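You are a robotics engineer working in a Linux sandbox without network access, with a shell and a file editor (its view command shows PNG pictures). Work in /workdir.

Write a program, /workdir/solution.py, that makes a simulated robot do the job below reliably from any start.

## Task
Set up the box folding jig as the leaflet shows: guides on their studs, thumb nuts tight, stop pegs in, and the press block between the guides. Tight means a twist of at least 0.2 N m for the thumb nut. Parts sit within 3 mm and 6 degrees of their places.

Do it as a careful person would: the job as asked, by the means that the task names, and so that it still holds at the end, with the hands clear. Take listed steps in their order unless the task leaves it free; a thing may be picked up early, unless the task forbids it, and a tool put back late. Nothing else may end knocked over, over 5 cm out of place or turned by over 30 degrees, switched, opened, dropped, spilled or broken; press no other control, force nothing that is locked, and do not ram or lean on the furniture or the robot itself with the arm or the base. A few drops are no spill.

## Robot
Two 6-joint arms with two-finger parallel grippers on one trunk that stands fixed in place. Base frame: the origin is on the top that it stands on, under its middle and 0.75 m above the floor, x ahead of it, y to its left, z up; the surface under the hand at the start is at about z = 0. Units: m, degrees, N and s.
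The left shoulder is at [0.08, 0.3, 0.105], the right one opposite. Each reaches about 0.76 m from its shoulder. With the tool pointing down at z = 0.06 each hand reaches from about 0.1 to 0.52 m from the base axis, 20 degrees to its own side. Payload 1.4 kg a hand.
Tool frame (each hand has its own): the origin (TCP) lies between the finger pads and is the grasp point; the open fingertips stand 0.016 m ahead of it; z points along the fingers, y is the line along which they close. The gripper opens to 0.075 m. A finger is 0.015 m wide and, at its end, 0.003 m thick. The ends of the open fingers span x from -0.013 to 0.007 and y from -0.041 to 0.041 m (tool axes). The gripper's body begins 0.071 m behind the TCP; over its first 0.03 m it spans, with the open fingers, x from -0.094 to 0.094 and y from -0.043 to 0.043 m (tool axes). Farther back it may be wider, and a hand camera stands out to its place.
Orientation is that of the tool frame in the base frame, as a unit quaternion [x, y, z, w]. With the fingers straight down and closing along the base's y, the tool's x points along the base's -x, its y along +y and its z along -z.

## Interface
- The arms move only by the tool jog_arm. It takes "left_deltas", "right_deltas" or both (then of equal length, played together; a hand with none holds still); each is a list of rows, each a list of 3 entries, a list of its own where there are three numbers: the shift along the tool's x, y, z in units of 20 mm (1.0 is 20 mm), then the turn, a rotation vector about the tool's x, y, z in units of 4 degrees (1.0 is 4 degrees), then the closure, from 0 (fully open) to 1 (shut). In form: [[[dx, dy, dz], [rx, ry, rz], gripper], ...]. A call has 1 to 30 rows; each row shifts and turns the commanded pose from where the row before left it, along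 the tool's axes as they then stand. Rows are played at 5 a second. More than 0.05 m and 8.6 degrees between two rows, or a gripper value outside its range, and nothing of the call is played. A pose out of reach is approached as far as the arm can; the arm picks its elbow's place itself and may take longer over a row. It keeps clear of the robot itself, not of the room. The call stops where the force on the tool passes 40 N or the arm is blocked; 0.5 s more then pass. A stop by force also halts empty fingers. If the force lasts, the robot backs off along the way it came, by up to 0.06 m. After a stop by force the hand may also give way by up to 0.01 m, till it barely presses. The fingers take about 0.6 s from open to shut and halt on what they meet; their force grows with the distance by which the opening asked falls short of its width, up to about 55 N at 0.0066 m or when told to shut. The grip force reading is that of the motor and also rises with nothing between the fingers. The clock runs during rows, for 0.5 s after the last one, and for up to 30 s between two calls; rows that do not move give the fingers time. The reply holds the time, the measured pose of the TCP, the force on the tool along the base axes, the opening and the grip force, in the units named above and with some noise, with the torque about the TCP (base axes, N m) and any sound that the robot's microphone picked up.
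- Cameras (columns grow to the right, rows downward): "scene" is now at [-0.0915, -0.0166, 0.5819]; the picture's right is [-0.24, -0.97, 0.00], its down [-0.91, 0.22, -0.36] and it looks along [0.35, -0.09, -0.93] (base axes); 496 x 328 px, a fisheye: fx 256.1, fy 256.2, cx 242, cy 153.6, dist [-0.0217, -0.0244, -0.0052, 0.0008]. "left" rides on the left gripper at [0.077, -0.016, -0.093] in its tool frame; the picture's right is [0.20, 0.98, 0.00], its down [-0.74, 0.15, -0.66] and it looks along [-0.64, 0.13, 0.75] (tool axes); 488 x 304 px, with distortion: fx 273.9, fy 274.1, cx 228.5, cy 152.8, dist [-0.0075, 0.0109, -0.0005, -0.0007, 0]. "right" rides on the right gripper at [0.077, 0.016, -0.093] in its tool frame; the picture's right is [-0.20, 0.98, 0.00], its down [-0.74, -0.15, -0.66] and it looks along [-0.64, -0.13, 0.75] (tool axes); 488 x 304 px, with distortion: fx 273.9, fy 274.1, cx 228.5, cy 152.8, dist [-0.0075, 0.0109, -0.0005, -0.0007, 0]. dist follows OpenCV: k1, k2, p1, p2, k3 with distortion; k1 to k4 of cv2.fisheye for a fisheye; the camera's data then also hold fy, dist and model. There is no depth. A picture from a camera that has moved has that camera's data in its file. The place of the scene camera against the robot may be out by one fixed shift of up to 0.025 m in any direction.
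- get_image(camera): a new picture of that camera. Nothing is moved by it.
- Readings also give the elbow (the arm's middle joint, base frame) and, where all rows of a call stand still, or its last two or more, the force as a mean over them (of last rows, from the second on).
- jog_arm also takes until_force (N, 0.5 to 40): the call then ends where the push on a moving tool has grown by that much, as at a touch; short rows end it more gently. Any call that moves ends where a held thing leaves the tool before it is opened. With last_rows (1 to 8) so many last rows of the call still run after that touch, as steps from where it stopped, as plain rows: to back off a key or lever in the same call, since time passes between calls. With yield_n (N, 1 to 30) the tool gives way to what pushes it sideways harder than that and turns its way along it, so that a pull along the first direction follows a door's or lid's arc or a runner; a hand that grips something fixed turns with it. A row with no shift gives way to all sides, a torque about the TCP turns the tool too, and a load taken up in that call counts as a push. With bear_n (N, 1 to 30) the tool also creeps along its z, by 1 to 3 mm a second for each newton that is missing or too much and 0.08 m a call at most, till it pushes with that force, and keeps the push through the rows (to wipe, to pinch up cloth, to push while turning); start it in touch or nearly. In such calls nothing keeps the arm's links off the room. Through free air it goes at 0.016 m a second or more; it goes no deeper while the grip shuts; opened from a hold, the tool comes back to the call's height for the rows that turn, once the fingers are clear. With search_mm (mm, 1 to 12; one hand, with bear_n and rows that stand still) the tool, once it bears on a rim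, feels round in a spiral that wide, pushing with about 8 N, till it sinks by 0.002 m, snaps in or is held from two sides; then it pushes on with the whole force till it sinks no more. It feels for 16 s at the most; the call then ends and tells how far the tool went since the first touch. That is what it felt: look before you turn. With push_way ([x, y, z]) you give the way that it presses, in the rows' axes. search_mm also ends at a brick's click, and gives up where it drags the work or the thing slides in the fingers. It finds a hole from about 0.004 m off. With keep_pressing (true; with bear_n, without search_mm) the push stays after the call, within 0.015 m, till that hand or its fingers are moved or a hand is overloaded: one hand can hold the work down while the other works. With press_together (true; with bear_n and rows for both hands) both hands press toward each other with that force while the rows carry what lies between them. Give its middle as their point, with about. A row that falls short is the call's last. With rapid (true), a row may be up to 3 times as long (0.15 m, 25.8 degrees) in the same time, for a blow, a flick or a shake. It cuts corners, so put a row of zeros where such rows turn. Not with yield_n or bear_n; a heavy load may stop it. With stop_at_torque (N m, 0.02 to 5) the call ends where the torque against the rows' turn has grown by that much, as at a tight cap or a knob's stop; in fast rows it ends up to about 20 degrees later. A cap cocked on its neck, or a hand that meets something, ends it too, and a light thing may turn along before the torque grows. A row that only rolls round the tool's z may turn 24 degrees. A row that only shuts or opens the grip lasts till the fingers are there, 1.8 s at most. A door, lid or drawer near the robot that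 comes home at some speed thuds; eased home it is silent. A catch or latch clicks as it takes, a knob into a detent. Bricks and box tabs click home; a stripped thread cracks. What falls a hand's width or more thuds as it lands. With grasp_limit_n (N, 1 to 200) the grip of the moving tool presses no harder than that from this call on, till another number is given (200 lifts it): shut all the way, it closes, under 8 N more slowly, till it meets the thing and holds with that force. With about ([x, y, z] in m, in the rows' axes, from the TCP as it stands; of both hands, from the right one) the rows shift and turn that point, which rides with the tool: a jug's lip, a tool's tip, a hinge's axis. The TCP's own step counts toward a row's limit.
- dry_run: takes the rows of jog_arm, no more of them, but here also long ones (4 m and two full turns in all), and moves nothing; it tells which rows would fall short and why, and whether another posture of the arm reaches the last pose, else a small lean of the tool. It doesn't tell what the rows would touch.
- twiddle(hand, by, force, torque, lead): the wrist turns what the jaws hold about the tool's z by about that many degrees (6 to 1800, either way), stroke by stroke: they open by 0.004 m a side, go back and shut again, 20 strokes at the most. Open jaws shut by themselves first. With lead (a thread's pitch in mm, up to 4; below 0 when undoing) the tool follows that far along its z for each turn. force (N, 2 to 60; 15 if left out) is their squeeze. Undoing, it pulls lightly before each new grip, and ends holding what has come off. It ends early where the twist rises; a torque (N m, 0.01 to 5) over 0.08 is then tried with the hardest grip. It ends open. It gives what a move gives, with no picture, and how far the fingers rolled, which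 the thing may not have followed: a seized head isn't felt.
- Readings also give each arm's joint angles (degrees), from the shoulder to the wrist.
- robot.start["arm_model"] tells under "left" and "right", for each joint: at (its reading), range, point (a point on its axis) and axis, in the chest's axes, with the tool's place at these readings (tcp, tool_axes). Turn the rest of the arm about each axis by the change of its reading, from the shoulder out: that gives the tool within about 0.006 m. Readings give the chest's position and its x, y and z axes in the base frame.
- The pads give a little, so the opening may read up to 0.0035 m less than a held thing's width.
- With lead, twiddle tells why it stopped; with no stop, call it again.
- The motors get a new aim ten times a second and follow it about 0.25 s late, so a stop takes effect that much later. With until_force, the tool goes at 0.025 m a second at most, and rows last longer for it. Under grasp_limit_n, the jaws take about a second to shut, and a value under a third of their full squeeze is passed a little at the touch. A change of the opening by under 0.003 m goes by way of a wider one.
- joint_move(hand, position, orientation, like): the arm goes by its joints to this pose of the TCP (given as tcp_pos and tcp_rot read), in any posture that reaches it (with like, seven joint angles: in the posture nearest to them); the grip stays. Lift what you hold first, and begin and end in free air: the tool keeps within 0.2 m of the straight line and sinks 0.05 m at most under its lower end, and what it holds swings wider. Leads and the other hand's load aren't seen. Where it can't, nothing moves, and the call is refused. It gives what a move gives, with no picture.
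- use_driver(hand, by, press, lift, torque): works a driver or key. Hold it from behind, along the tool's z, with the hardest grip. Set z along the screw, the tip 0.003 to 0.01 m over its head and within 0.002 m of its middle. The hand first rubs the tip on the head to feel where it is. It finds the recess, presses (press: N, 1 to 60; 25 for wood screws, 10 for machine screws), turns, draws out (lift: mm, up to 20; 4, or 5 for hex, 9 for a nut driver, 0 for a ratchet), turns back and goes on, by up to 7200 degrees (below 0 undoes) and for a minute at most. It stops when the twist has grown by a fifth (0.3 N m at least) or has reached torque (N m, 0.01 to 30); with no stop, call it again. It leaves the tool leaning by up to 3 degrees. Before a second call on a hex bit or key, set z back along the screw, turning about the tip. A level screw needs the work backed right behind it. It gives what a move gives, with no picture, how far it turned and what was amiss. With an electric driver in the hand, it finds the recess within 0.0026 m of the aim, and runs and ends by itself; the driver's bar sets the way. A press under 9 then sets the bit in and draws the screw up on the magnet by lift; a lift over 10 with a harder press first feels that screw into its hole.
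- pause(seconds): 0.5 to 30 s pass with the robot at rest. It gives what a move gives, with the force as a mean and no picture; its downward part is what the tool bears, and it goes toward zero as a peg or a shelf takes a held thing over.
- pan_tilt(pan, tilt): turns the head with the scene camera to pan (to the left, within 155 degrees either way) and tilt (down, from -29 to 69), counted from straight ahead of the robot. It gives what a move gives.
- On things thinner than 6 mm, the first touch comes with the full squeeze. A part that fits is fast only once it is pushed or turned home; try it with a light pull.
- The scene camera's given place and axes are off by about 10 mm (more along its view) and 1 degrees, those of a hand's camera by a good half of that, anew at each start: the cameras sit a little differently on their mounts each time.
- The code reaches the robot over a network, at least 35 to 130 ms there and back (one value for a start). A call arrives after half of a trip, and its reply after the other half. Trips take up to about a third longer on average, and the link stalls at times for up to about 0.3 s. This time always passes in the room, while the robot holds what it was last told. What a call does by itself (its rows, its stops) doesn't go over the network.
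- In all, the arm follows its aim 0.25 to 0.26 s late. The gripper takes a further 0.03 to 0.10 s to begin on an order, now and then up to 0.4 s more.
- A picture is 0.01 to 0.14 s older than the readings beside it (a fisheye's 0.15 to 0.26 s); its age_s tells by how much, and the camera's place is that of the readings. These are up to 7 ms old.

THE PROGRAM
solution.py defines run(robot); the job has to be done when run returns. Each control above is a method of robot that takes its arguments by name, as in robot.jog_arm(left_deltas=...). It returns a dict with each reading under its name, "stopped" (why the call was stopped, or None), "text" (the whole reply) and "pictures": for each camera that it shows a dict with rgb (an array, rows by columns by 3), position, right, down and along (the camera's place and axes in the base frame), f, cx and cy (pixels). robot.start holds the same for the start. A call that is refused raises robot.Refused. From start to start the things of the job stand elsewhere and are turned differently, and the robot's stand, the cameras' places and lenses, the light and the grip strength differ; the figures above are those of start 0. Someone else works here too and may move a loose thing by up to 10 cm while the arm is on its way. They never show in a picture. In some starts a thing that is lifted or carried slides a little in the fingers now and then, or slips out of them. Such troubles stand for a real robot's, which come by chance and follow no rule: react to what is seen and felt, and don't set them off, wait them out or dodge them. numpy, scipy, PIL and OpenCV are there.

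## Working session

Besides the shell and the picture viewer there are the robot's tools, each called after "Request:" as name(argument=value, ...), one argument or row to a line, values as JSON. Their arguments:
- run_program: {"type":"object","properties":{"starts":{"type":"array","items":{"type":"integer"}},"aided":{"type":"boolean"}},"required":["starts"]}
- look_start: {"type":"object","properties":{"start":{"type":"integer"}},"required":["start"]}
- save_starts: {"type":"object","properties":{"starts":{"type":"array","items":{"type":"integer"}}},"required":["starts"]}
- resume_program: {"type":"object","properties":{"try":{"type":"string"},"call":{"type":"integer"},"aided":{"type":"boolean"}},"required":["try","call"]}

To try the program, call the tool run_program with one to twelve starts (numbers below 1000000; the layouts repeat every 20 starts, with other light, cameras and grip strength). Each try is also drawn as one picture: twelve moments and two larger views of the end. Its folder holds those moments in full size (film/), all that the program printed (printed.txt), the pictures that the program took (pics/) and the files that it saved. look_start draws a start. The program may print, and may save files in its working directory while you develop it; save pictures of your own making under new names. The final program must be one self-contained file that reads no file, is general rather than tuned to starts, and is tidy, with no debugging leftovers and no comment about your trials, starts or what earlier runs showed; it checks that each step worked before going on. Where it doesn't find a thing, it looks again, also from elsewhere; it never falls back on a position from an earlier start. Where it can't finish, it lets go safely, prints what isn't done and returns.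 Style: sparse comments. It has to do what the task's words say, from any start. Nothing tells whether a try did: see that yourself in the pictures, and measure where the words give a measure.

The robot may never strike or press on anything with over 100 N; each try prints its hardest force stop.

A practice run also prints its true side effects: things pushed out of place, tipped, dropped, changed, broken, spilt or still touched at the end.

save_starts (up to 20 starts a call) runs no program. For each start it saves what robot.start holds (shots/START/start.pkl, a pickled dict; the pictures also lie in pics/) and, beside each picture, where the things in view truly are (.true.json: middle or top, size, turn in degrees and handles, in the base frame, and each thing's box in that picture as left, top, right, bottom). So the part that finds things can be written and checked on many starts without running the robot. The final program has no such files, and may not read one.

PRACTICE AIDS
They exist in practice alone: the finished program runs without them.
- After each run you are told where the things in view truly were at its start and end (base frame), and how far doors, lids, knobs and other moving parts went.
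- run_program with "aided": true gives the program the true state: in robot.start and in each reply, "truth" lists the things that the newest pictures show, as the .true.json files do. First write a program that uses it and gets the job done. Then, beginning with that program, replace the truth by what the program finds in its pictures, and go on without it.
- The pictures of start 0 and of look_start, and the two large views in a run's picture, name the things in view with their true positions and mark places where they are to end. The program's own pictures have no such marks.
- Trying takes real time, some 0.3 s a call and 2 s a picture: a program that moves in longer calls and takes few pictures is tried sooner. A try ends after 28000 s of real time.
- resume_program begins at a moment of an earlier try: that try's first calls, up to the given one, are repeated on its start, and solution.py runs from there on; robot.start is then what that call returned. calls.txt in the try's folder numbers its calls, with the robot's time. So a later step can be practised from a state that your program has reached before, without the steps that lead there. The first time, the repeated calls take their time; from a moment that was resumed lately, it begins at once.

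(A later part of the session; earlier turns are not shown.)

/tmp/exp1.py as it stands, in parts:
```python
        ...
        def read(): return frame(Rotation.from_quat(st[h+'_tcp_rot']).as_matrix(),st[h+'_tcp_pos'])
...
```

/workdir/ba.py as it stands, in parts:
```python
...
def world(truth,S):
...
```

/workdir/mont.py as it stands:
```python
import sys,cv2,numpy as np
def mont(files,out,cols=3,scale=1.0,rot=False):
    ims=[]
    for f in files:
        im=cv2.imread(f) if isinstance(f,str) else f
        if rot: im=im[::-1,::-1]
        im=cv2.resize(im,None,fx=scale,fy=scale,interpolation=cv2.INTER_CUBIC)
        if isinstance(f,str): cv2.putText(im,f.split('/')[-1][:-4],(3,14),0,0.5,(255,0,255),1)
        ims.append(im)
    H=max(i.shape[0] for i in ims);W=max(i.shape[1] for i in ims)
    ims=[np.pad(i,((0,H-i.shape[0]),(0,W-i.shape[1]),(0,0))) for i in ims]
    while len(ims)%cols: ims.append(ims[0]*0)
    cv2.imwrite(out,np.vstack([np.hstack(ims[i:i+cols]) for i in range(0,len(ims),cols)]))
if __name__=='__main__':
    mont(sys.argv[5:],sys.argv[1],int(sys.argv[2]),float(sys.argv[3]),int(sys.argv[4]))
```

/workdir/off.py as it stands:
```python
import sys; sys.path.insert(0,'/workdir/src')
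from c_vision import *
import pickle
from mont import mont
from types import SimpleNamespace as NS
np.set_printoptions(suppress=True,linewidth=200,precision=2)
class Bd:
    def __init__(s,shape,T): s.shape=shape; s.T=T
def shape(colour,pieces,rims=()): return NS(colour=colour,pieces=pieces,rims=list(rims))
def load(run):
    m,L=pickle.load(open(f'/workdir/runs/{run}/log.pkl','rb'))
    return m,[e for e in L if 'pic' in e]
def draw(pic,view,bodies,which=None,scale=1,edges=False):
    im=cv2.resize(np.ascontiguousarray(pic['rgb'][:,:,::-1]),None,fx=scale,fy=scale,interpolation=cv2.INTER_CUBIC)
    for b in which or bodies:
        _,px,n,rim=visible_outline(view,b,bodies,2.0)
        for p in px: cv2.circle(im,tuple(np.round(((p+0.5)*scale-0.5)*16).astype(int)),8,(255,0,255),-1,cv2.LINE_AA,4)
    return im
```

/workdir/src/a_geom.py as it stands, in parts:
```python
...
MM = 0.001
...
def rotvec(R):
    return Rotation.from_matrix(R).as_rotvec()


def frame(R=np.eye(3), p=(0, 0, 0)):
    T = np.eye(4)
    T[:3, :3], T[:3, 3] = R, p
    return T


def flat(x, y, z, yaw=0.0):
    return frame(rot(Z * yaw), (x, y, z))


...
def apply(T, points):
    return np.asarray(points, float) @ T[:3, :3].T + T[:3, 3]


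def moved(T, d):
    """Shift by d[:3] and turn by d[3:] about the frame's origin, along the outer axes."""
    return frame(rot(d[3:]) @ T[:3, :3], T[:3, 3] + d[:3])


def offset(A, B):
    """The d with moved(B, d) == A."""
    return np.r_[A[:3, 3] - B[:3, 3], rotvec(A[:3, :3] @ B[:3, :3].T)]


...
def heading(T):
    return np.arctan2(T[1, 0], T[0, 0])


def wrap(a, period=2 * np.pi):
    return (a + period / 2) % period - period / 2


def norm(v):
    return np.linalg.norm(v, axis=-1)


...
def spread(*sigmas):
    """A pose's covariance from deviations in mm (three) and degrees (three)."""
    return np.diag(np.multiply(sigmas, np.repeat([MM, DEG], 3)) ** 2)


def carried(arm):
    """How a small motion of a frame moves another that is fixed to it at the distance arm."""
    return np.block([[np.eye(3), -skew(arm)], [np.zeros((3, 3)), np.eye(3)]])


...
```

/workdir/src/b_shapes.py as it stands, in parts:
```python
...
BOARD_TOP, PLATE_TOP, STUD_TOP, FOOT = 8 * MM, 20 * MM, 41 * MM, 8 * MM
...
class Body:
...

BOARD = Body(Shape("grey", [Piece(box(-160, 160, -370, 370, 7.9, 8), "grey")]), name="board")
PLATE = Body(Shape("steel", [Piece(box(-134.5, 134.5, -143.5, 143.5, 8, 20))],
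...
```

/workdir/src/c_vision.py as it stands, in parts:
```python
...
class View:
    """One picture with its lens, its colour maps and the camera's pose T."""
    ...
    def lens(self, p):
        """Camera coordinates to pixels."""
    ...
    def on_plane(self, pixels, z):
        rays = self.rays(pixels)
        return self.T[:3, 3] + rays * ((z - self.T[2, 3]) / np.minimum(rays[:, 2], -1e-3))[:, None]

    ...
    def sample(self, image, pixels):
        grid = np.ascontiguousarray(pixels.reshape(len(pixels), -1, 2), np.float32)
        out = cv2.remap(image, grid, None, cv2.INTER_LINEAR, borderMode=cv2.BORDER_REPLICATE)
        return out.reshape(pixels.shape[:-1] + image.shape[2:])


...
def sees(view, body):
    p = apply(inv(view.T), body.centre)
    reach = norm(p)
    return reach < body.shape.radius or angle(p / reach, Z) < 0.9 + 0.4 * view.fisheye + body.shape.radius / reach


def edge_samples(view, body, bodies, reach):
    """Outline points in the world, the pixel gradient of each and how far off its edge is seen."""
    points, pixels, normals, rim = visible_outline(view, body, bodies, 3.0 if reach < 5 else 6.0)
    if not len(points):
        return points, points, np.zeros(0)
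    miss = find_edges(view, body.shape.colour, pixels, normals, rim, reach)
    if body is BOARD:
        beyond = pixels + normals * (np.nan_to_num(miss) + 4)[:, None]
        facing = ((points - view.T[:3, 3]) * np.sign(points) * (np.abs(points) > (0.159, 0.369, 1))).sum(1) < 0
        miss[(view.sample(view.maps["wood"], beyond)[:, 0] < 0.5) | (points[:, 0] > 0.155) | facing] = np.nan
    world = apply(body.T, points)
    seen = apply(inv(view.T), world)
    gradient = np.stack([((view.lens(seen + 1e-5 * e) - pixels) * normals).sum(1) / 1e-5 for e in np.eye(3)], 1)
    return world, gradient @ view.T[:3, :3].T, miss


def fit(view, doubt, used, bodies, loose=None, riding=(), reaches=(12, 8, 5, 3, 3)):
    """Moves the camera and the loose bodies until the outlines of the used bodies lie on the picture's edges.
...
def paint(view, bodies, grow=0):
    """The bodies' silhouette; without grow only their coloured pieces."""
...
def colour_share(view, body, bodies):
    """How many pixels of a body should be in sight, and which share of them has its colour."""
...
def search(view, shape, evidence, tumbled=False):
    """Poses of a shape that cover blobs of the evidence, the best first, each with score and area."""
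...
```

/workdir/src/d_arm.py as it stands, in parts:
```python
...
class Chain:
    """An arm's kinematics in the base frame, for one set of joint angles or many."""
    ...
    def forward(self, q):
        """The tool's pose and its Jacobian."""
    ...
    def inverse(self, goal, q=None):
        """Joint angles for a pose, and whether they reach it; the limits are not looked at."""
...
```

```bash
cd /workdir; cat >> src/d_arm.py <<'E'


SPAN = 0.075
ROW = 0.2
PLAY = spread(0.8, 0.8, 0.6, 0.2, 0.2, 0.2)


class Arm:
    """An arm whose true pose is learnt from its camera and whose joint friction is led by the command."""

    def __init__(self, call, side, start, base):
        self.call, self.side, self.base = call, side, base
        self.chain = Chain(start["arm_model"][side], np.array(start["chest position"]))
        self.offsets, self.nudge = np.zeros(6), np.zeros(6)
        self.cov = block_diag(spread(20, 20, 8, 0.7, 0.7, 2), np.diag(np.radians([2, 2, 2, 3.5, 3, 3]) ** 2), PLAY)
        self.lead = np.radians([[0.45, 1.4, 1.1, 1.35, 1.2, 0.9], [-0.45, -1.9, -1.1, -1.45, -1.2, -0.85]])
        self.held = self.grip = self.command = None
        self.closure = 0.0
        self.q = self.chain.rest
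        self.note(start)
        self.mount = inv(self.reading) @ View(start["pictures"][side]).T
        self.mount_cov = spread(7, 4, 7, 0.4, 0.4, 0.4)

    def note(self, reply):
        side, before = self.side, self.q
        self.reading = frame(Rotation.from_quat(reply[side + "_tcp_rot"]).as_matrix(), reply[side + "_tcp_pos"])
        self.q = self.chain.inverse(self.reading, np.radians(reply[side + "_joint angles"])[self.chain.real])[0]
        self.width = reply[side + "_width"]
        self.force, self.torque = np.array(reply[side + "_wrist_force"]), np.array(reply[side + "_torque"])
        keep = np.exp(-np.abs(self.q - before).sum() / (25 * DEG))
        self.nudge *= keep
        self.cov[12:] *= keep
        self.cov[:, 12:] *= keep
        self.cov[12:, 12:] += (1 - keep ** 2) * PLAY

    def pose(self, q=None):
        """The tool's pose in the world."""
        T = self.base @ self.chain.forward((self.q if q is None else q) + self.offsets)[0]
        T[..., :3, :3] = rot(self.nudge[3:]) @ T[..., :3, :3]
        T[..., :3, 3] += self.nudge[:3]
        return T

    def jacobian(self, point):
        """How the joints move a point that rides with the tool."""
        J = np.kron(np.eye(2), self.base[:3, :3]) @ self.chain.forward(self.q + self.offsets)[1]
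        return carried(point - self.pose()[:3, 3]) @ J

    def solve(self, T, seed=None):
        """Joint angles for tool poses in the world, and their distance from the limits (below 0: out of reach)."""
        T = np.array(T)
        T[..., :3, :3] = rot(-self.nudge[3:]) @ T[..., :3, :3]
        T[..., :3, 3] -= self.nudge[:3]
        q, reached = self.chain.inverse(inv(self.base) @ T, None if seed is None else seed + self.offsets)
        q = q - self.offsets
        room = np.minimum(q - self.chain.limits[:, 0], self.chain.limits[:, 1] - q).min(-1) - 2.2 * DEG
        return q, np.where(reached, room, -1.0)

    def camera(self):
        """The camera's pose and its Jacobian with respect to the learnt errors."""
        tool = self.pose()
        T = tool @ self.mount
        eye = T[:3, 3]
        return T, np.hstack([carried(eye - self.base[:3, 3]), self.jacobian(eye), carried(eye - tool[:3, 3])])

    def learn(self, seen, cov):
        """Takes in the camera's pose, and its covariance, as fitted to a picture."""
        for last in (False, True):
            T, J = self.camera()
            prior = J @ self.cov @ J.T
            gain = self.cov @ J.T @ np.linalg.inv(prior)
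            step = gain @ offset(seen, T)
            self.base = moved(self.base, step[:6])
            self.offsets += step[6:12]
            self.nudge += step[12:]
            if last:
                self.cov = self.cov - gain @ (prior - cov) @ gain.T

    def hand(self, T=None, width=None):
        T = self.pose() if T is None else T
        half = (self.width if width is None else width) / 2
        fingers = [Body(FINGERS[side], T @ flat(0, side * half, 0)) for side in (1, -1)]
        return fingers + [Body(HAND, T), Body(CAMERA, T @ self.mount)]

    def anchor(self):
        """Makes the commanded pose known again; in free air only."""
        low, high = self.chain.limits.T
        T = self.chain.forward(np.clip(self.q + self.lead.mean(0), low + 0.01, high - 0.01))[0]
        self.call("joint_move", hand=self.side, position=T[:3, 3].tolist(),
                  orientation=Rotation.from_matrix(T[:3, :3]).as_quat().tolist())
        self.command, self.anchored = T, True

    def play(self, aims, closures, **options):
        """Sends joint aims as rows. Gives why they were cut short, if they were."""
        low, high = self.chain.limits.T
        stretch = 3 if options.get("rapid") else 1
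        rows, command = [], self.command
        for T, closure in zip(self.chain.forward(np.clip(aims, low + 0.003, high - 0.003))[0], closures):
            d, start = offset(T, command), command
            count = int(max(norm(d[:3]) / 0.049, norm(d[3:]) / (8.5 * DEG)) / stretch) + 1
            for k in range(1, count + 1):
                step = inv(command) @ moved(start, d * k / count)
                rows.append([(step[:3, 3] / 0.02).tolist(), (rotvec(step[:3, :3]) / (4 * DEG)).tolist(), closure])
                command = command @ step
        self.command = command
        for k in range(0, len(rows), 30):
            reply = self.call("jog_arm", **{self.side + "_deltas": rows[k:k + 30]}, **options)
            self.closure = rows[k:k + 30][-1][2]
            if reply["stopped"] or "out of reach" in reply["text"]:
                self.command, self.anchored = self.reading, False
                return reply["stopped"] or "out of reach"
        return None

    def follow(self, path, speed=0.2, turn=40 * DEG, width=None, free=True, **options):
        """Runs through joint angles, each joint's aim ahead by its friction, and eases off at the end."""
        path = np.vstack([self.q, path])
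        poses = self.chain.forward(path)[0]
        steps = np.array([offset(b, a) for a, b in zip(poses, poses[1:])])
        times = np.r_[0, np.cumsum(np.maximum(norm(steps[:, :3]) / speed, norm(steps[:, 3:]) / turn) + 1e-6)]
        count = int(times[-1] / ROW + 0.5) + 2
        pace = np.r_[0.0, 0.5, np.ones(count - 2), 0.4]
        samples = np.transpose([np.interp(np.cumsum(pace) / pace.sum() * times[-1], times, q) for q in path.T])
        aims, slack, way, run = [], self.q.copy(), np.zeros(6), np.zeros(6)
        for q in samples[1:]:
            going = np.abs(q - slack) > 0.06 * DEG
            run = np.where(going, np.where(np.sign(q - slack) == way, run, 0) + np.abs(q - slack), run)
            way, slack = np.where(going, np.sign(q - slack), way), np.where(going, q, slack)
            lead = np.choose((1 - way).astype(int), [self.lead[0], self.lead.mean(0), self.lead[1]])
            aims += [samples[0] + lead] * (not aims) + [q + lead]
        aims += [aims[-1]] + [path[-1] + self.lead.mean(0)] * free
        closure = self.closure if width is None else float(np.clip(1 - width / SPAN, 0, 1))
        stopped = self.play(np.array(aims), [closure] * len(aims), **options)
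        if free and not stopped:
            miss = np.clip(path[-1] - self.q, -0.8 * DEG, 0.8 * DEG)
            gain = 0.35 * np.clip(run / (0.6 * DEG), 0, 1) * (np.abs(path[-1] - self.q) < 2.5 * DEG)
            self.lead += miss * gain * np.array([way > 0, way < 0])
        return stopped

    def line(self, goal, start=None):
        """Joint angles along the straight way to a pose, as far as they are in reach."""
        q = self.q if start is None else start
        T = self.pose(q)
        d = offset(goal, T)
        count = int(max(norm(d[:3]) / (8 * MM), norm(d[3:]) / (6 * DEG))) + 1
        path, room = self.solve([moved(T, d * k / count) for k in range(1, count + 1)], q)
        return np.vstack([q, path[:np.argmax(np.r_[room, -1] < -1.5 * DEG)]])

    def jaws(self, width, rows=3):
        """Moves the fingers alone."""
        row = [[0.0] * 3, [0.0] * 3, float(np.clip(1 - width / SPAN, 0, 1))]
        self.closure = row[2]
        self.call("jog_arm", **{self.side + "_deltas": [row] * rows})
E
cat > src/e_plan.py <<'E'
from d_arm import *  # build: drop


# ---------------------------------------------------------------- planning

class Grip:
    """A way to hold a thing: the tool's pose in its frame, its width there and the opening around it."""

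    def __init__(self, point, yaw, tilt, width, opening, cost=0.0):
        self.T = frame(rot(Z * yaw) @ rot(-Y * tilt * DEG) @ DOWN, np.multiply(point, MM))
        self.width, self.opening = width * MM, opening * MM
        self.cost = cost + (tilt / 20) ** 2


def grips(shape):
    tilts = (0, 6, -6, 12, -12, 18, -18, 24, -24, 30)

    def over(x, tip, tilt, yaw=0.0):
        """The TCP that puts the middle of the fingertips at x and their lower corner at the height tip."""
        a = tilt * DEG
        back = -9 * np.sin(a)
        return x + back * np.cos(yaw), back * np.sin(yaw), tip + 12.7 * np.cos(a) + 6 * abs(np.sin(a))

    if shape is NUT:
        return [Grip(over(0, 4.5, t), 0, t, 26, 42) for t in tilts]
    if shape is PEG:
        return [Grip(over(0, 9, t), 0, t, 16, 34) for t in tilts]
    if shape is BLOCK:
        return [Grip(over(0, 44, t), 0, t, 36, 60) for t in tilts]
    return [Grip(over(-45.2, 12.5, t, yaw), yaw, t, 14, 29) for yaw in (np.pi / 2, -np.pi / 2) for t in tilts]


def spins(shape):
    step = shape.period or 15 * DEG
    return np.array([flat(0, 0, 0, a) for a in np.arange(0, 2 * np.pi - 1e-6, step)])


def clearance(movers, bodies, enough=0.02):
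    """The least distance between two sets of bodies, up to enough."""
    least = enough
    for a in movers:
        for b in bodies:
            if norm(a.centre - b.centre) < a.shape.radius + b.shape.radius + least:
                for one, other in ((a, b), (b, a)):
                    T = inv(other.T) @ one.T
                    middle = apply(T, one.shape.centre)
                    near = [piece for piece in other.shape.pieces
                            if piece.gap(middle[None])[0] < one.shape.radius + least]
                    if near and one.shape.radius < 0.15:
                        points = apply(T, one.shape.skin)
                        least = min(least, *(piece.gap(points).min() for piece in near))
    return least


def stance(arm, poses, opening, rise, obstacles, part, extra=0.0):
    """Of some tool poses the one that is best to reach from rise above: its cost and index, or None."""
    raised = poses.copy()
    raised[:, 2, 3] += rise
    q, room = arm.solve(poses)
    room = np.minimum(room, arm.solve(raised, q)[1])
    costs = np.maximum(1 - room / (8 * DEG), 0) ** 2 + 0.3 * (q[:, 5] / 2) ** 2 + extra
    best = None
    for k in np.argsort(costs):
        if best and costs[k] >= best[0]:
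            break
        if room[k] > 0.7 * DEG:
            hand = arm.hand(poses[k], opening)
            gap = min(clearance(hand, obstacles), clearance(arm.hand(raised[k], opening), obstacles))
            if gap > 1.5 * MM and clearance(hand[2:], [part]) > 3 * MM:
                cost = costs[k] + 2 * max(1 - gap / (8 * MM), 0) ** 2
                best = min(best or (cost, k), (cost, k))
    return best


def route(arm, goal, width, obstacles, margin=10 * MM):
    """Joint angles from here to the goal, swung up at the shoulder just enough to pass over everything."""
    def movers(q):
        T = arm.pose(q)
        return arm.hand(T, width) + ([Body(arm.held.shape, T @ arm.grip)] if arm.held else [])

    def lifted(q, height):
        for _ in range(40):
            if min(apply(body.T, body.shape.points)[:, 2].min() for body in movers(q)) >= height:
                break
            q = q - DEG * np.eye(6)[1]
        return q

    count = int(np.abs((goal - arm.q) * (1, 1, 1, 0.5, 0.5, 0.3)).max() / (2.5 * DEG)) + 2
    for height in np.arange(20, 111, 10) * MM:
        path = [lifted(q, height) for q in np.linspace(arm.q, goal, count)]
        if all(clearance(movers(q), obstacles, margin) >= margin for q in path):
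            break
    return np.array(path + [goal])
E
cat > src/f_eyes.py <<'E'
from e_plan import *  # build: drop


# ---------------------------------------------------------------- knowing where things are

class Trouble(Exception):
    """A step did not work."""


RESTING = spread(10, 10, 0.5, 0.4, 0.4, 10)
SEATED = spread(0.4, 0.4, 0.3, 0.3, 0.3, 0.7)
UNSURE = spread(3, 3, 4, 4, 4, 5)


class Bench:
    """The robot's picture of the table: the parts, the arms and the means to update them."""

    def __init__(self, robot):
        self.robot, self.arms = robot, []
        self.parts = ([Body(GUIDES[colour], name=colour + " guide") for colour in GUIDES for _ in range(2)]
                      + [Body(BLOCK, name="press block")] + [Body(NUT, name="thumb nut") for _ in range(4)]
                      + [Body(PEG, name="stop peg") for _ in range(2)])

    def call(self, control, **arguments):
        reply = getattr(self.robot, control)(**arguments)
        if control != "get_image":
            for arm in self.arms:
                arm.note(reply)
                if arm.held:
                    arm.held.T = arm.pose() @ arm.grip
        return reply

    def picture(self, camera):
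        return View(self.call("get_image", camera=camera)["pictures"][camera])

    def known(self):
        return FIXED + [part for part in self.parts if part.found]

    def obstacles(self, *besides):
        return [body for body in self.known() + [TABLE, LEAFLET] if body not in besides and body is not MAT]

    def evidence(self, view, shape, others):
        """Above 0 where the picture has the shape's colour, 0 where something else may be in the way."""
        evidence = 2 * view.maps[shape.colour] - 1
        corners = np.array([(x, y, 0) for x in np.linspace(-1, 1, 15) for y in np.linspace(-1, 1, 15)])
        area = corners * ((0.158, 0.368, 0) if shape is BLOCK else (0.2, 0.47, 0))
        area[:, 0] = np.minimum(area[:, 0], 0.16)
        area = np.vstack([area + Z * BOARD_TOP] + [area + Z * 0.03] * (shape is not BLOCK))
        seen = apply(inv(view.T), area)
        mask = np.zeros(evidence.shape, np.uint8)
        if (seen[:, 2] > 0.01).sum() > 2:
            outline = cv2.convexHull(np.clip(view.lens(seen[seen[:, 2] > 0.01]), -3000, 3000).astype(np.int32))
            cv2.fillConvexPoly(mask, outline, 1)
        others = [body for body in others if body not in FIXED]
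        return evidence * mask * (1 - paint(view, others, 1 if view.fisheye else 2))

    def relocate(self, view, part, hands):
        """Looks all over a picture for a part."""
        others = [body for body in self.known() if body is not part] + hands
        evidence = self.evidence(view, part.shape, others)
        results = [(score, T) for score, area, T in search(view, part.shape, evidence, tumbled=True)
                   if score > 0.45 * area and self.alone(view, Body(part.shape, T), evidence)]
        if results:
            part.T = max(results, key=lambda result: result[0] * (1.0 if result[1][2, 2] > 0.9 else 0.88))[1]
        part.found = bool(results)
        return part.found

    @staticmethod
    def alone(view, probe, evidence):
        """Whether the colour ends at the outline, as it would not on a bigger thing."""
        near, far = (1, 3) if view.fisheye else (4, 8)
        around = paint(view, [probe], far) > paint(view, [probe], near)
        return (evidence[around] > 0).mean() < 0.3

    def find_plate(self):
        """Sets the world frame by the green mat, as the scene camera sees it."""
        for pan, tilt in ((3, 50), (20, 50), (-15, 55)):
            self.call("pan_tilt", pan=pan, tilt=tilt)
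            self.call("pause", seconds=0.5)
            view = self.picture("scene")
            _, labels, stats, _ = cv2.connectedComponentsWithStats((view.maps["green"] > 0.5).astype(np.uint8))
            for k in 1 + np.argsort(-stats[1:, 4])[:3]:
                points = view.on_plane(np.argwhere(labels == k)[:, ::-1].astype(float), PLATE_TOP)
                (x, y), sides, turn = cv2.minAreaRect(points[:, :2].astype(np.float32))
                if 0.1 < min(sides) and max(sides) < 0.17:
                    self.scene_base = inv(flat(x, y, 0, wrap(turn * DEG, np.pi / 2)))
                    return view
        raise Trouble("the jig plate was not found")

    def survey(self, view=None):
        """Finds the loose parts in a picture of the scene camera."""
        view = view or self.picture("scene")
        given = view.T
        view.T = self.scene_base @ given
        hands = [body for arm in self.arms for body in arm.hand()]
        fit(view, spread(12, 12, 12, 1.5, 1.5, 2), [MAT, BOARD], FIXED + hands, reaches=(8, 6, 4, 3, 3))
        self.scene_base = view.T @ inv(given)
        loose = [part for part in self.parts if not part.placed and all(arm.held is not part for arm in self.arms)]
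        for part in loose:
            if part.found:
                count, share = colour_share(view, part, self.known() + hands)
                part.found = count < 10 or share > 0.6
        for part in loose:
            if not part.found:
                self.relocate(view, part, hands)
        return view

    def look(self, arm, unsure=None, reaches=(16, 9, 5, 3, 3)):
        """Fits the arm's pose, what it holds and the parts in sight to a picture of its camera.

        Gives for each part in sight how many samples of its outline should be seen and how many are.
        """
        view = self.picture(arm.side)
        prior, J = arm.camera()
        if arm.mount_cov[0, 0] > (0.25 * MM) ** 2 and not arm.held and arm.width > 0.01:
            self.fit_mount(arm, view)
            prior, J = arm.camera()
        before = {part: part.T for part in self.parts}
        for again in (True, False):
            view.T = prior
            hand = arm.hand()[:2]
            parts = [part for part in self.parts if part.found and sees(view, part)]
            loose = {part: UNSURE if part is unsure else SEATED if part.placed else RESTING for part in parts}
            if arm.held:
                axes = np.kron(np.eye(2), arm.pose()[:3, :3])
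                loose[arm.held] = axes @ spread(2, 0.7, 2, 1.5, 4, 1.5) @ axes.T
            covs, tally = fit(view, J @ arm.cov @ J.T, [MAT, BOARD, PLATE] + parts, self.known() + hand, loose,
                              hand + [arm.held] * bool(arm.held), reaches)
            strays = []
            for part in parts:
                count, share = colour_share(view, part, self.known() + hand)
                samples, fitting = tally.get(part, (0, 0))
                if part is not arm.held and not part.placed and (samples < 25 or fitting < 0.5 * samples or share < 0.7):
                    part.T = before[part]
                    if count > 0.5 * np.pi * (0.6 * part.shape.radius * view.f[0] / norm(part.centre - prior[:3, 3])) ** 2:
                        strays.append(part)
            strays += [part for part in self.parts if not part.found]
            if not again or not strays:
                break
            for part in strays:
                part.found = False
            for part in sorted(strays, key=self.parts.index):
                if self.relocate(view, part, hand):
                    before[part] = part.T
            for part in parts:
                part.T = before[part]
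        arm.learn(view.T, covs[view])
        if arm.held:
            arm.grip = inv(arm.pose()) @ arm.held.T
        self.view, self.tally = view, tally
        return tally

    def fit_mount(self, arm, view):
        """Finds from the fingers' outlines how the camera sits on the hand."""
        view.T = arm.mount
        fingers = arm.hand(np.eye(4))[:2]
        coarse = (40, 30, 20, 12) if arm.mount_cov[0, 0] > (3 * MM) ** 2 else ()
        covs, tally = fit(view, arm.mount_cov, fingers, fingers, reaches=coarse + (8, 5, 3, 3))
        if all(fitting > 0.4 * samples for samples, fitting in tally.values()):
            arm.mount, arm.mount_cov = view.T, covs[view]
E
sed -i 's/self.held = self.grip = self.command = None/self.held = self.grip = self.command = None\n        self.anchored = False/' src/d_arm.py
cat > /tmp/t.py <<'E'
import sys; sys.path.insert(0,'/workdir')
from off import *
from f_eyes import *
import time,json
ims=[]
for k in range(20):
    d=pickle.load(open(f'/workdir/shots/{k}/start.pkl','rb'))
    class R:
        def pan_tilt(s,**k): return d
        def pause(s,**k): return d
        def get_image(s,camera): return d
    b=Bench(R()); t=time.time()
    try: v=b.find_plate()
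    except Trouble as e: print(k,e); continue
    b.survey(v)
    tr=json.load(open(f'/workdir/shots/{k}/pics/000_scene.true.json'))['things']; P=np.array([x for x in tr if x['name']=='jig plate'][0]['centre'])*[1,1,0]
    out=[]
    for p in b.parts:
        c=[x for x in tr if p.name in x['name']]
        if not p.found: out.append('MISS '+p.name); continue
        if not c: out.append('?'+p.name); continue
        x=min(c,key=lambda x:norm(x['centre']-P-p.centre)); e=norm(x['centre']-P-p.centre)*1000
        out.append('%.0f'%e+('/%.0f'%np.degrees(wrap(heading(p.T)-(x['yaw']-90)*DEG,p.shape.period)) if p.shape.period else '')+('T' if p.T[2,2]<0.9 else ''))
    print(k,out,round(time.time()-t,1))
    ims.append(draw(d['pictures']['scene'],v,b.known(),scale=2)[:480,100:900])
mont(ims[:6],'/tmp/a.png',2)
E
python /tmp/t.py
```

```text
Traceback (most recent call last):
  File "/tmp/t.py", line 15, in <module>
    b.survey(v)
    ~~~~~~~~^^^
  File "/workdir/src/f_eyes.py", line 96, in survey
    fit(view, spread(12, 12, 12, 1.5, 1.5, 2), [MAT, BOARD], FIXED + hands, reaches=(8, 6, 4, 3, 3))
    ~~~^^^^^^^^^^^^^^^^^^^^^^^^^^^^^^^^^^^^^^^^^^^^^^^^^^^^^^^^^^^^^^^^^^^^^^^^^^^^^^^^^^^^^^^^^^^^^
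  File "/workdir/src/c_vision.py", line 231, in fit
    world, gradient, miss = edge_samples(view, body, bodies, reach)
                            ~~~~~~~~~~~~^^^^^^^^^^^^^^^^^^^^^^^^^^^
  File "/workdir/src/c_vision.py", line 209, in edge_samples
    miss[(view.sample(view.maps["wood"], beyond)[:, 0] < 0.5) | (points[:, 0] > 0.155) | facing] = np.nan
          ~~~~~~~~~~~~~~~~~~~~~~~~~~~~~~~~~~~~~~^^^^^^
IndexError: too many indices for array: array is 1-dimensional, but 2 were indexed
```

```bash
cd /workdir; python - <<'E'
s=open('src/c_vision.py').read()
a=s.index("        facing = "); b=s.index("    world = apply(body.T, points)")
s=s[:a]+'''        shaded = (points[:, 2] < BOARD_TOP - MM) & (not view.fisheye)
        miss[(view.sample(view.maps["wood"], beyond) < 0.5) | (points[:, 0] > 0.155) | shaded] = np.nan
'''+s[b:]
open('src/c_vision.py','w').write(s)
E
sed -i 's/box(-160, 160, -370, 370, 7.9, 8)/box(-160, 160, -370, 370, 0, 8)/' src/b_shapes.py; python /tmp/t.py
```

```text
0 ['4/-4', '12/96T', '15/118T', '10/-157', '1/0', 'MISS thumb nut', 'MISS thumb nut', 'MISS thumb nut', 'MISS thumb nut', 'MISS stop peg', 'MISS stop peg'] 1.0
1 ['12/96T', '9/88', '15/83T', '14/156T', '2/0', 'MISS thumb nut', 'MISS thumb nut', 'MISS thumb nut', 'MISS thumb nut', 'MISS stop peg', 'MISS stop peg'] 0.9
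2 ['4/-8', '5/-9', '13/-7T', 'MISS yellow guide', '5/0', 'MISS thumb nut', 'MISS thumb nut', 'MISS thumb nut', 'MISS thumb nut', 'MISS stop peg', 'MISS stop peg'] 0.9
3 ['4/6', '3/-9', '7/-177', 'MISS yellow guide', '1/0', 'MISS thumb nut', 'MISS thumb nut', 'MISS thumb nut', 'MISS thumb nut', 'MISS stop peg', 'MISS stop peg'] 0.7
4 ['1/11', '3/-9', '14/-12T', 'MISS yellow guide', '4/0', 'MISS thumb nut', 'MISS thumb nut', 'MISS thumb nut', 'MISS thumb nut', 'MISS stop peg', 'MISS stop peg'] 0.7
5 ['13/96T', '9/99', '13/-12T', 'MISS yellow guide', '4/0', 'MISS thumb nut', 'MISS thumb nut', 'MISS thumb nut', 'MISS thumb nut', 'MISS stop peg', 'MISS stop peg'] 0.7
6 ['11/-169', '4/-9', '9/-157', 'MISS yellow guide', '3/0', 'MISS thumb nut', 'MISS thumb nut', 'MISS thumb nut', 'MISS thumb nut', 'MISS stop peg', 'MISS stop peg'] 1.0
7 ['13/-168', '12/96T', '7/-162', '16/158T', '1/0', 'MISS thumb nut', 'MISS thumb nut', 'MISS thumb nut', 'MISS thumb nut', 'MISS stop peg', 'MISS stop peg'] 0.9
8 ['11/-169', '12/96T', '8/-157', 'MISS yellow guide', '3/0', 'MISS thumb nut', 'MISS thumb nut', 'MISS thumb nut', 'MISS thumb nut', 'MISS stop peg', 'MISS stop peg'] 0.9
9 ['5/-9', '3/12', '6/-162', '8/-157', '5/0', 'MISS thumb nut', 'MISS thumb nut', 'MISS thumb nut', 'MISS thumb nut', 'MISS stop peg', 'MISS stop peg'] 0.9
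10 ['11/-169', '13/81T', '5/-162', '7/-157', '3/0', 'MISS thumb nut', 'MISS thumb nut', 'MISS thumb nut', 'MISS thumb nut', 'MISS stop peg', 'MISS stop peg'] 0.9
11 ['11/-154', '5/-9', 'MISS yellow guide', 'MISS yellow guide', '2/0', '391', '409', '497', 'MISS thumb nut', 'MISS stop peg', 'MISS stop peg'] 1.1
12 ['9/-169', '12/96T', '14/-7T', '14/112T', '2/0', 'MISS thumb nut', 'MISS thumb nut', 'MISS thumb nut', 'MISS thumb nut', 'MISS stop peg', 'MISS stop peg'] 0.9
13 ['11/-154', '12/96T', '8/-147', '6/-157', '2/0', 'MISS thumb nut', 'MISS thumb nut', 'MISS thumb nut', 'MISS thumb nut', 'MISS stop peg', 'MISS stop peg'] 0.9
14 ['3/-4', '12/96T', '10/-12T', '14/113T', '2/0', 'MISS thumb nut', 'MISS thumb nut', 'MISS thumb nut', 'MISS thumb nut', 'MISS stop peg', 'MISS stop peg'] 0.9
15 ['12/-169', '12/96T', '7/-162', '16/98T', '2/0', 'MISS thumb nut', 'MISS thumb nut', 'MISS thumb nut', 'MISS thumb nut', 'MISS stop peg', 'MISS stop peg'] 0.9
16 ['10/-169', '11/-144', '7/-157', '14/169T', '2/0', 'MISS thumb nut', 'MISS thumb nut', 'MISS thumb nut', 'MISS thumb nut', 'MISS stop peg', 'MISS stop peg'] 1.0
17 ['5/-9', '5/-2', 'MISS yellow guide', 'MISS yellow guide', '1/0', 'MISS thumb nut', 'MISS thumb nut', 'MISS thumb nut', 'MISS thumb nut', 'MISS stop peg', 'MISS stop peg'] 0.8
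18 ['12/-169', '13/96T', '12/-7T', '13/63T', '2/0', 'MISS thumb nut', 'MISS thumb nut', 'MISS thumb nut', 'MISS thumb nut', 'MISS stop peg', 'MISS stop peg'] 0.9
19 ['4/-9', '6/-67', '8/-157', 'MISS yellow guide', '5/0', '419', '398', 'MISS thumb nut', 'MISS thumb nut', 'MISS stop peg', 'MISS stop peg'] 0.9
```

View /tmp/a.png

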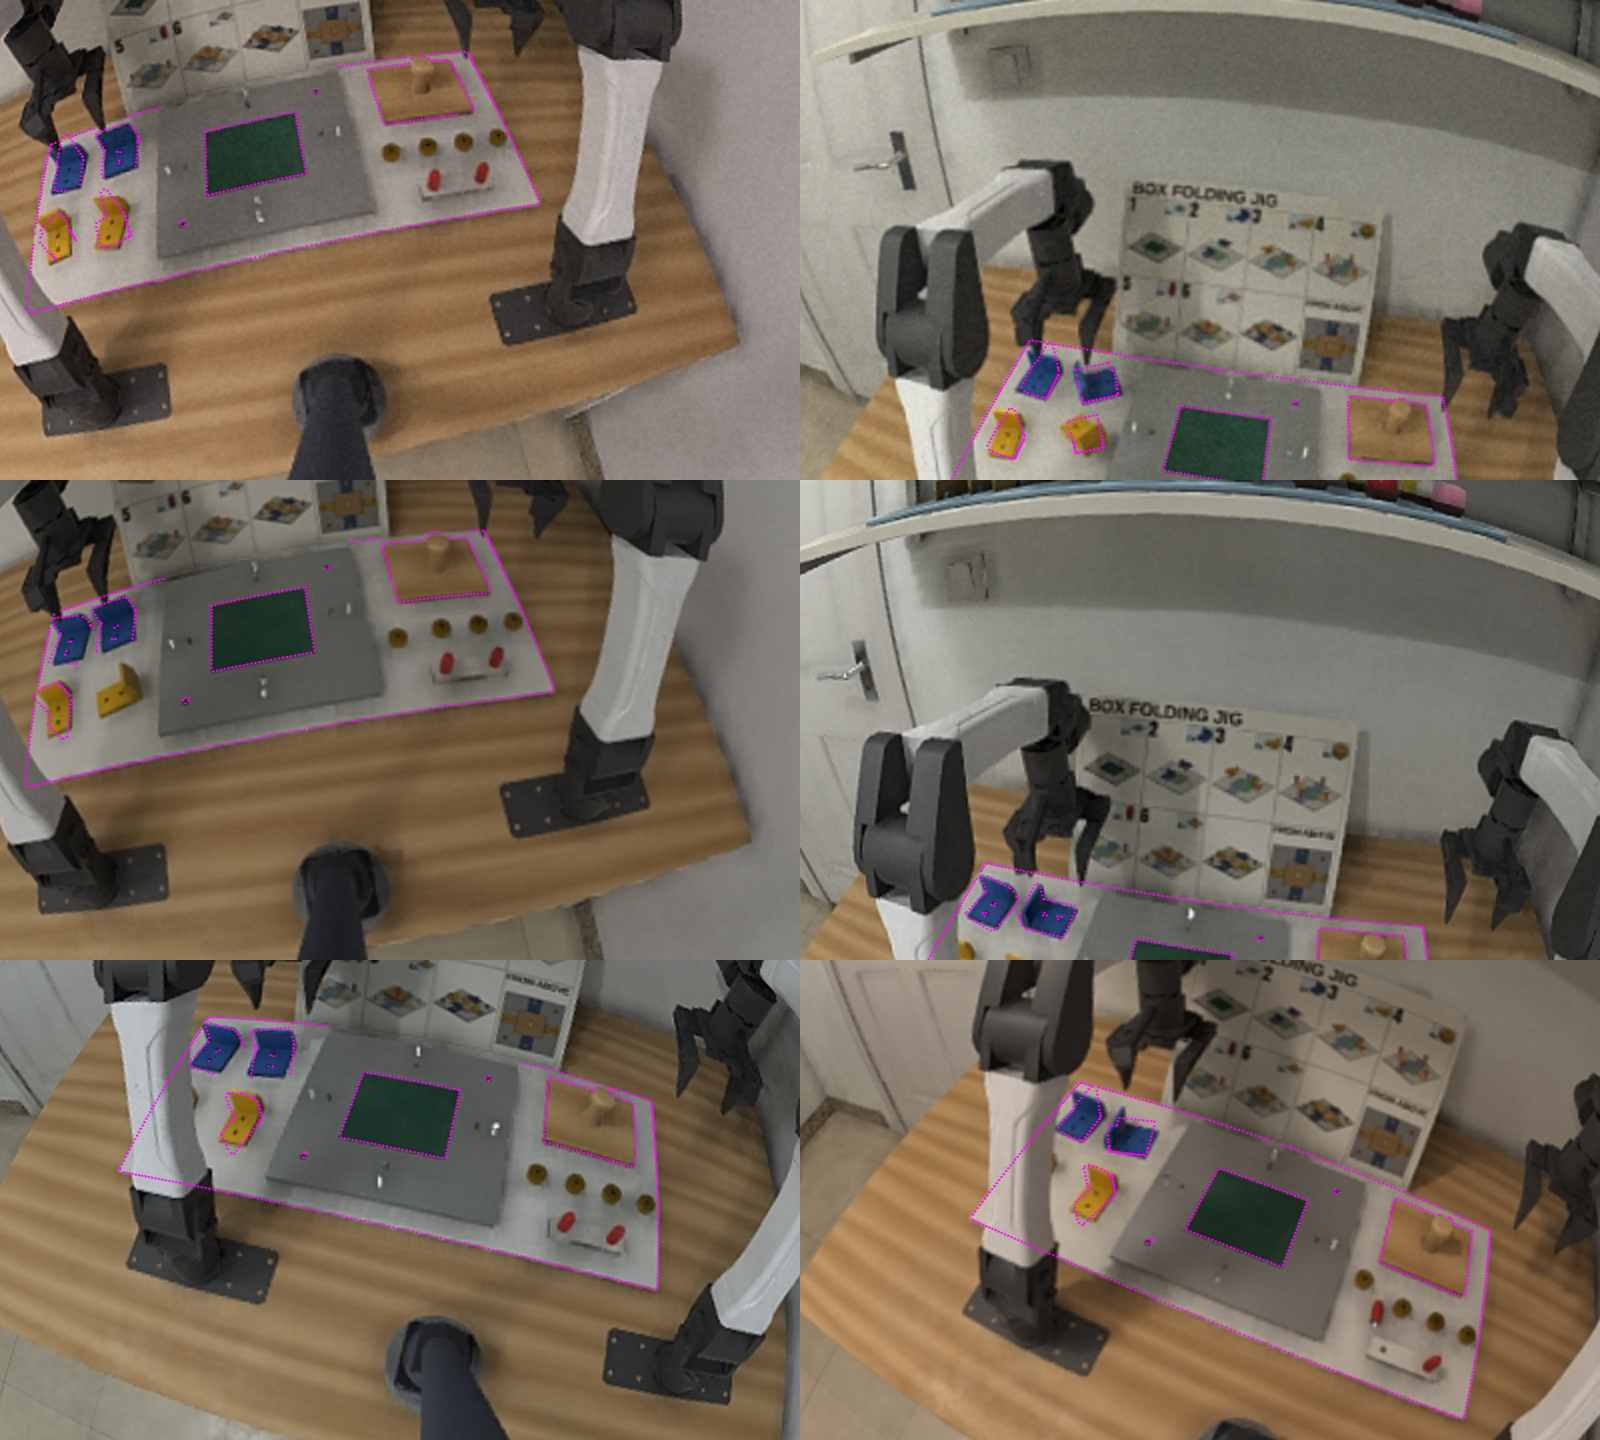

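```bash
cd /workdir; cat > /tmp/t2.py <<'E'
import sys; sys.path.insert(0,'/workdir')
from off import *
from f_eyes import *
ims=[]
for k in (0,4,5,9,18,16):
    d=pickle.load(open(f'/workdir/shots/{k}/start.pkl','rb')); v=View(d['pictures']['scene'])
    y,x=np.argwhere(cv2.erode((v.maps['green']>0.5).astype(np.uint8),np.ones((9,9)))>0).mean(0).astype(int)
    sl=(slice(max(0,y-55),y+75),slice(max(0,x-120),x+150))
    m=v.maps; im=np.stack([m['blue'],m['yellow']+0.3*m['wood']+0.5*m['green'],m['red']+m['yellow']+0.4*m['wood']],2)
    ims+=[np.clip(v.rgb[sl][:,:,::-1],0,255).astype(np.uint8),(np.clip(im[sl],0,1)*255).astype(np.uint8)]
mont(ims,'/tmp/a.png',2,2.6)
E
python /tmp/t2.py
```

```text
(no output)
```

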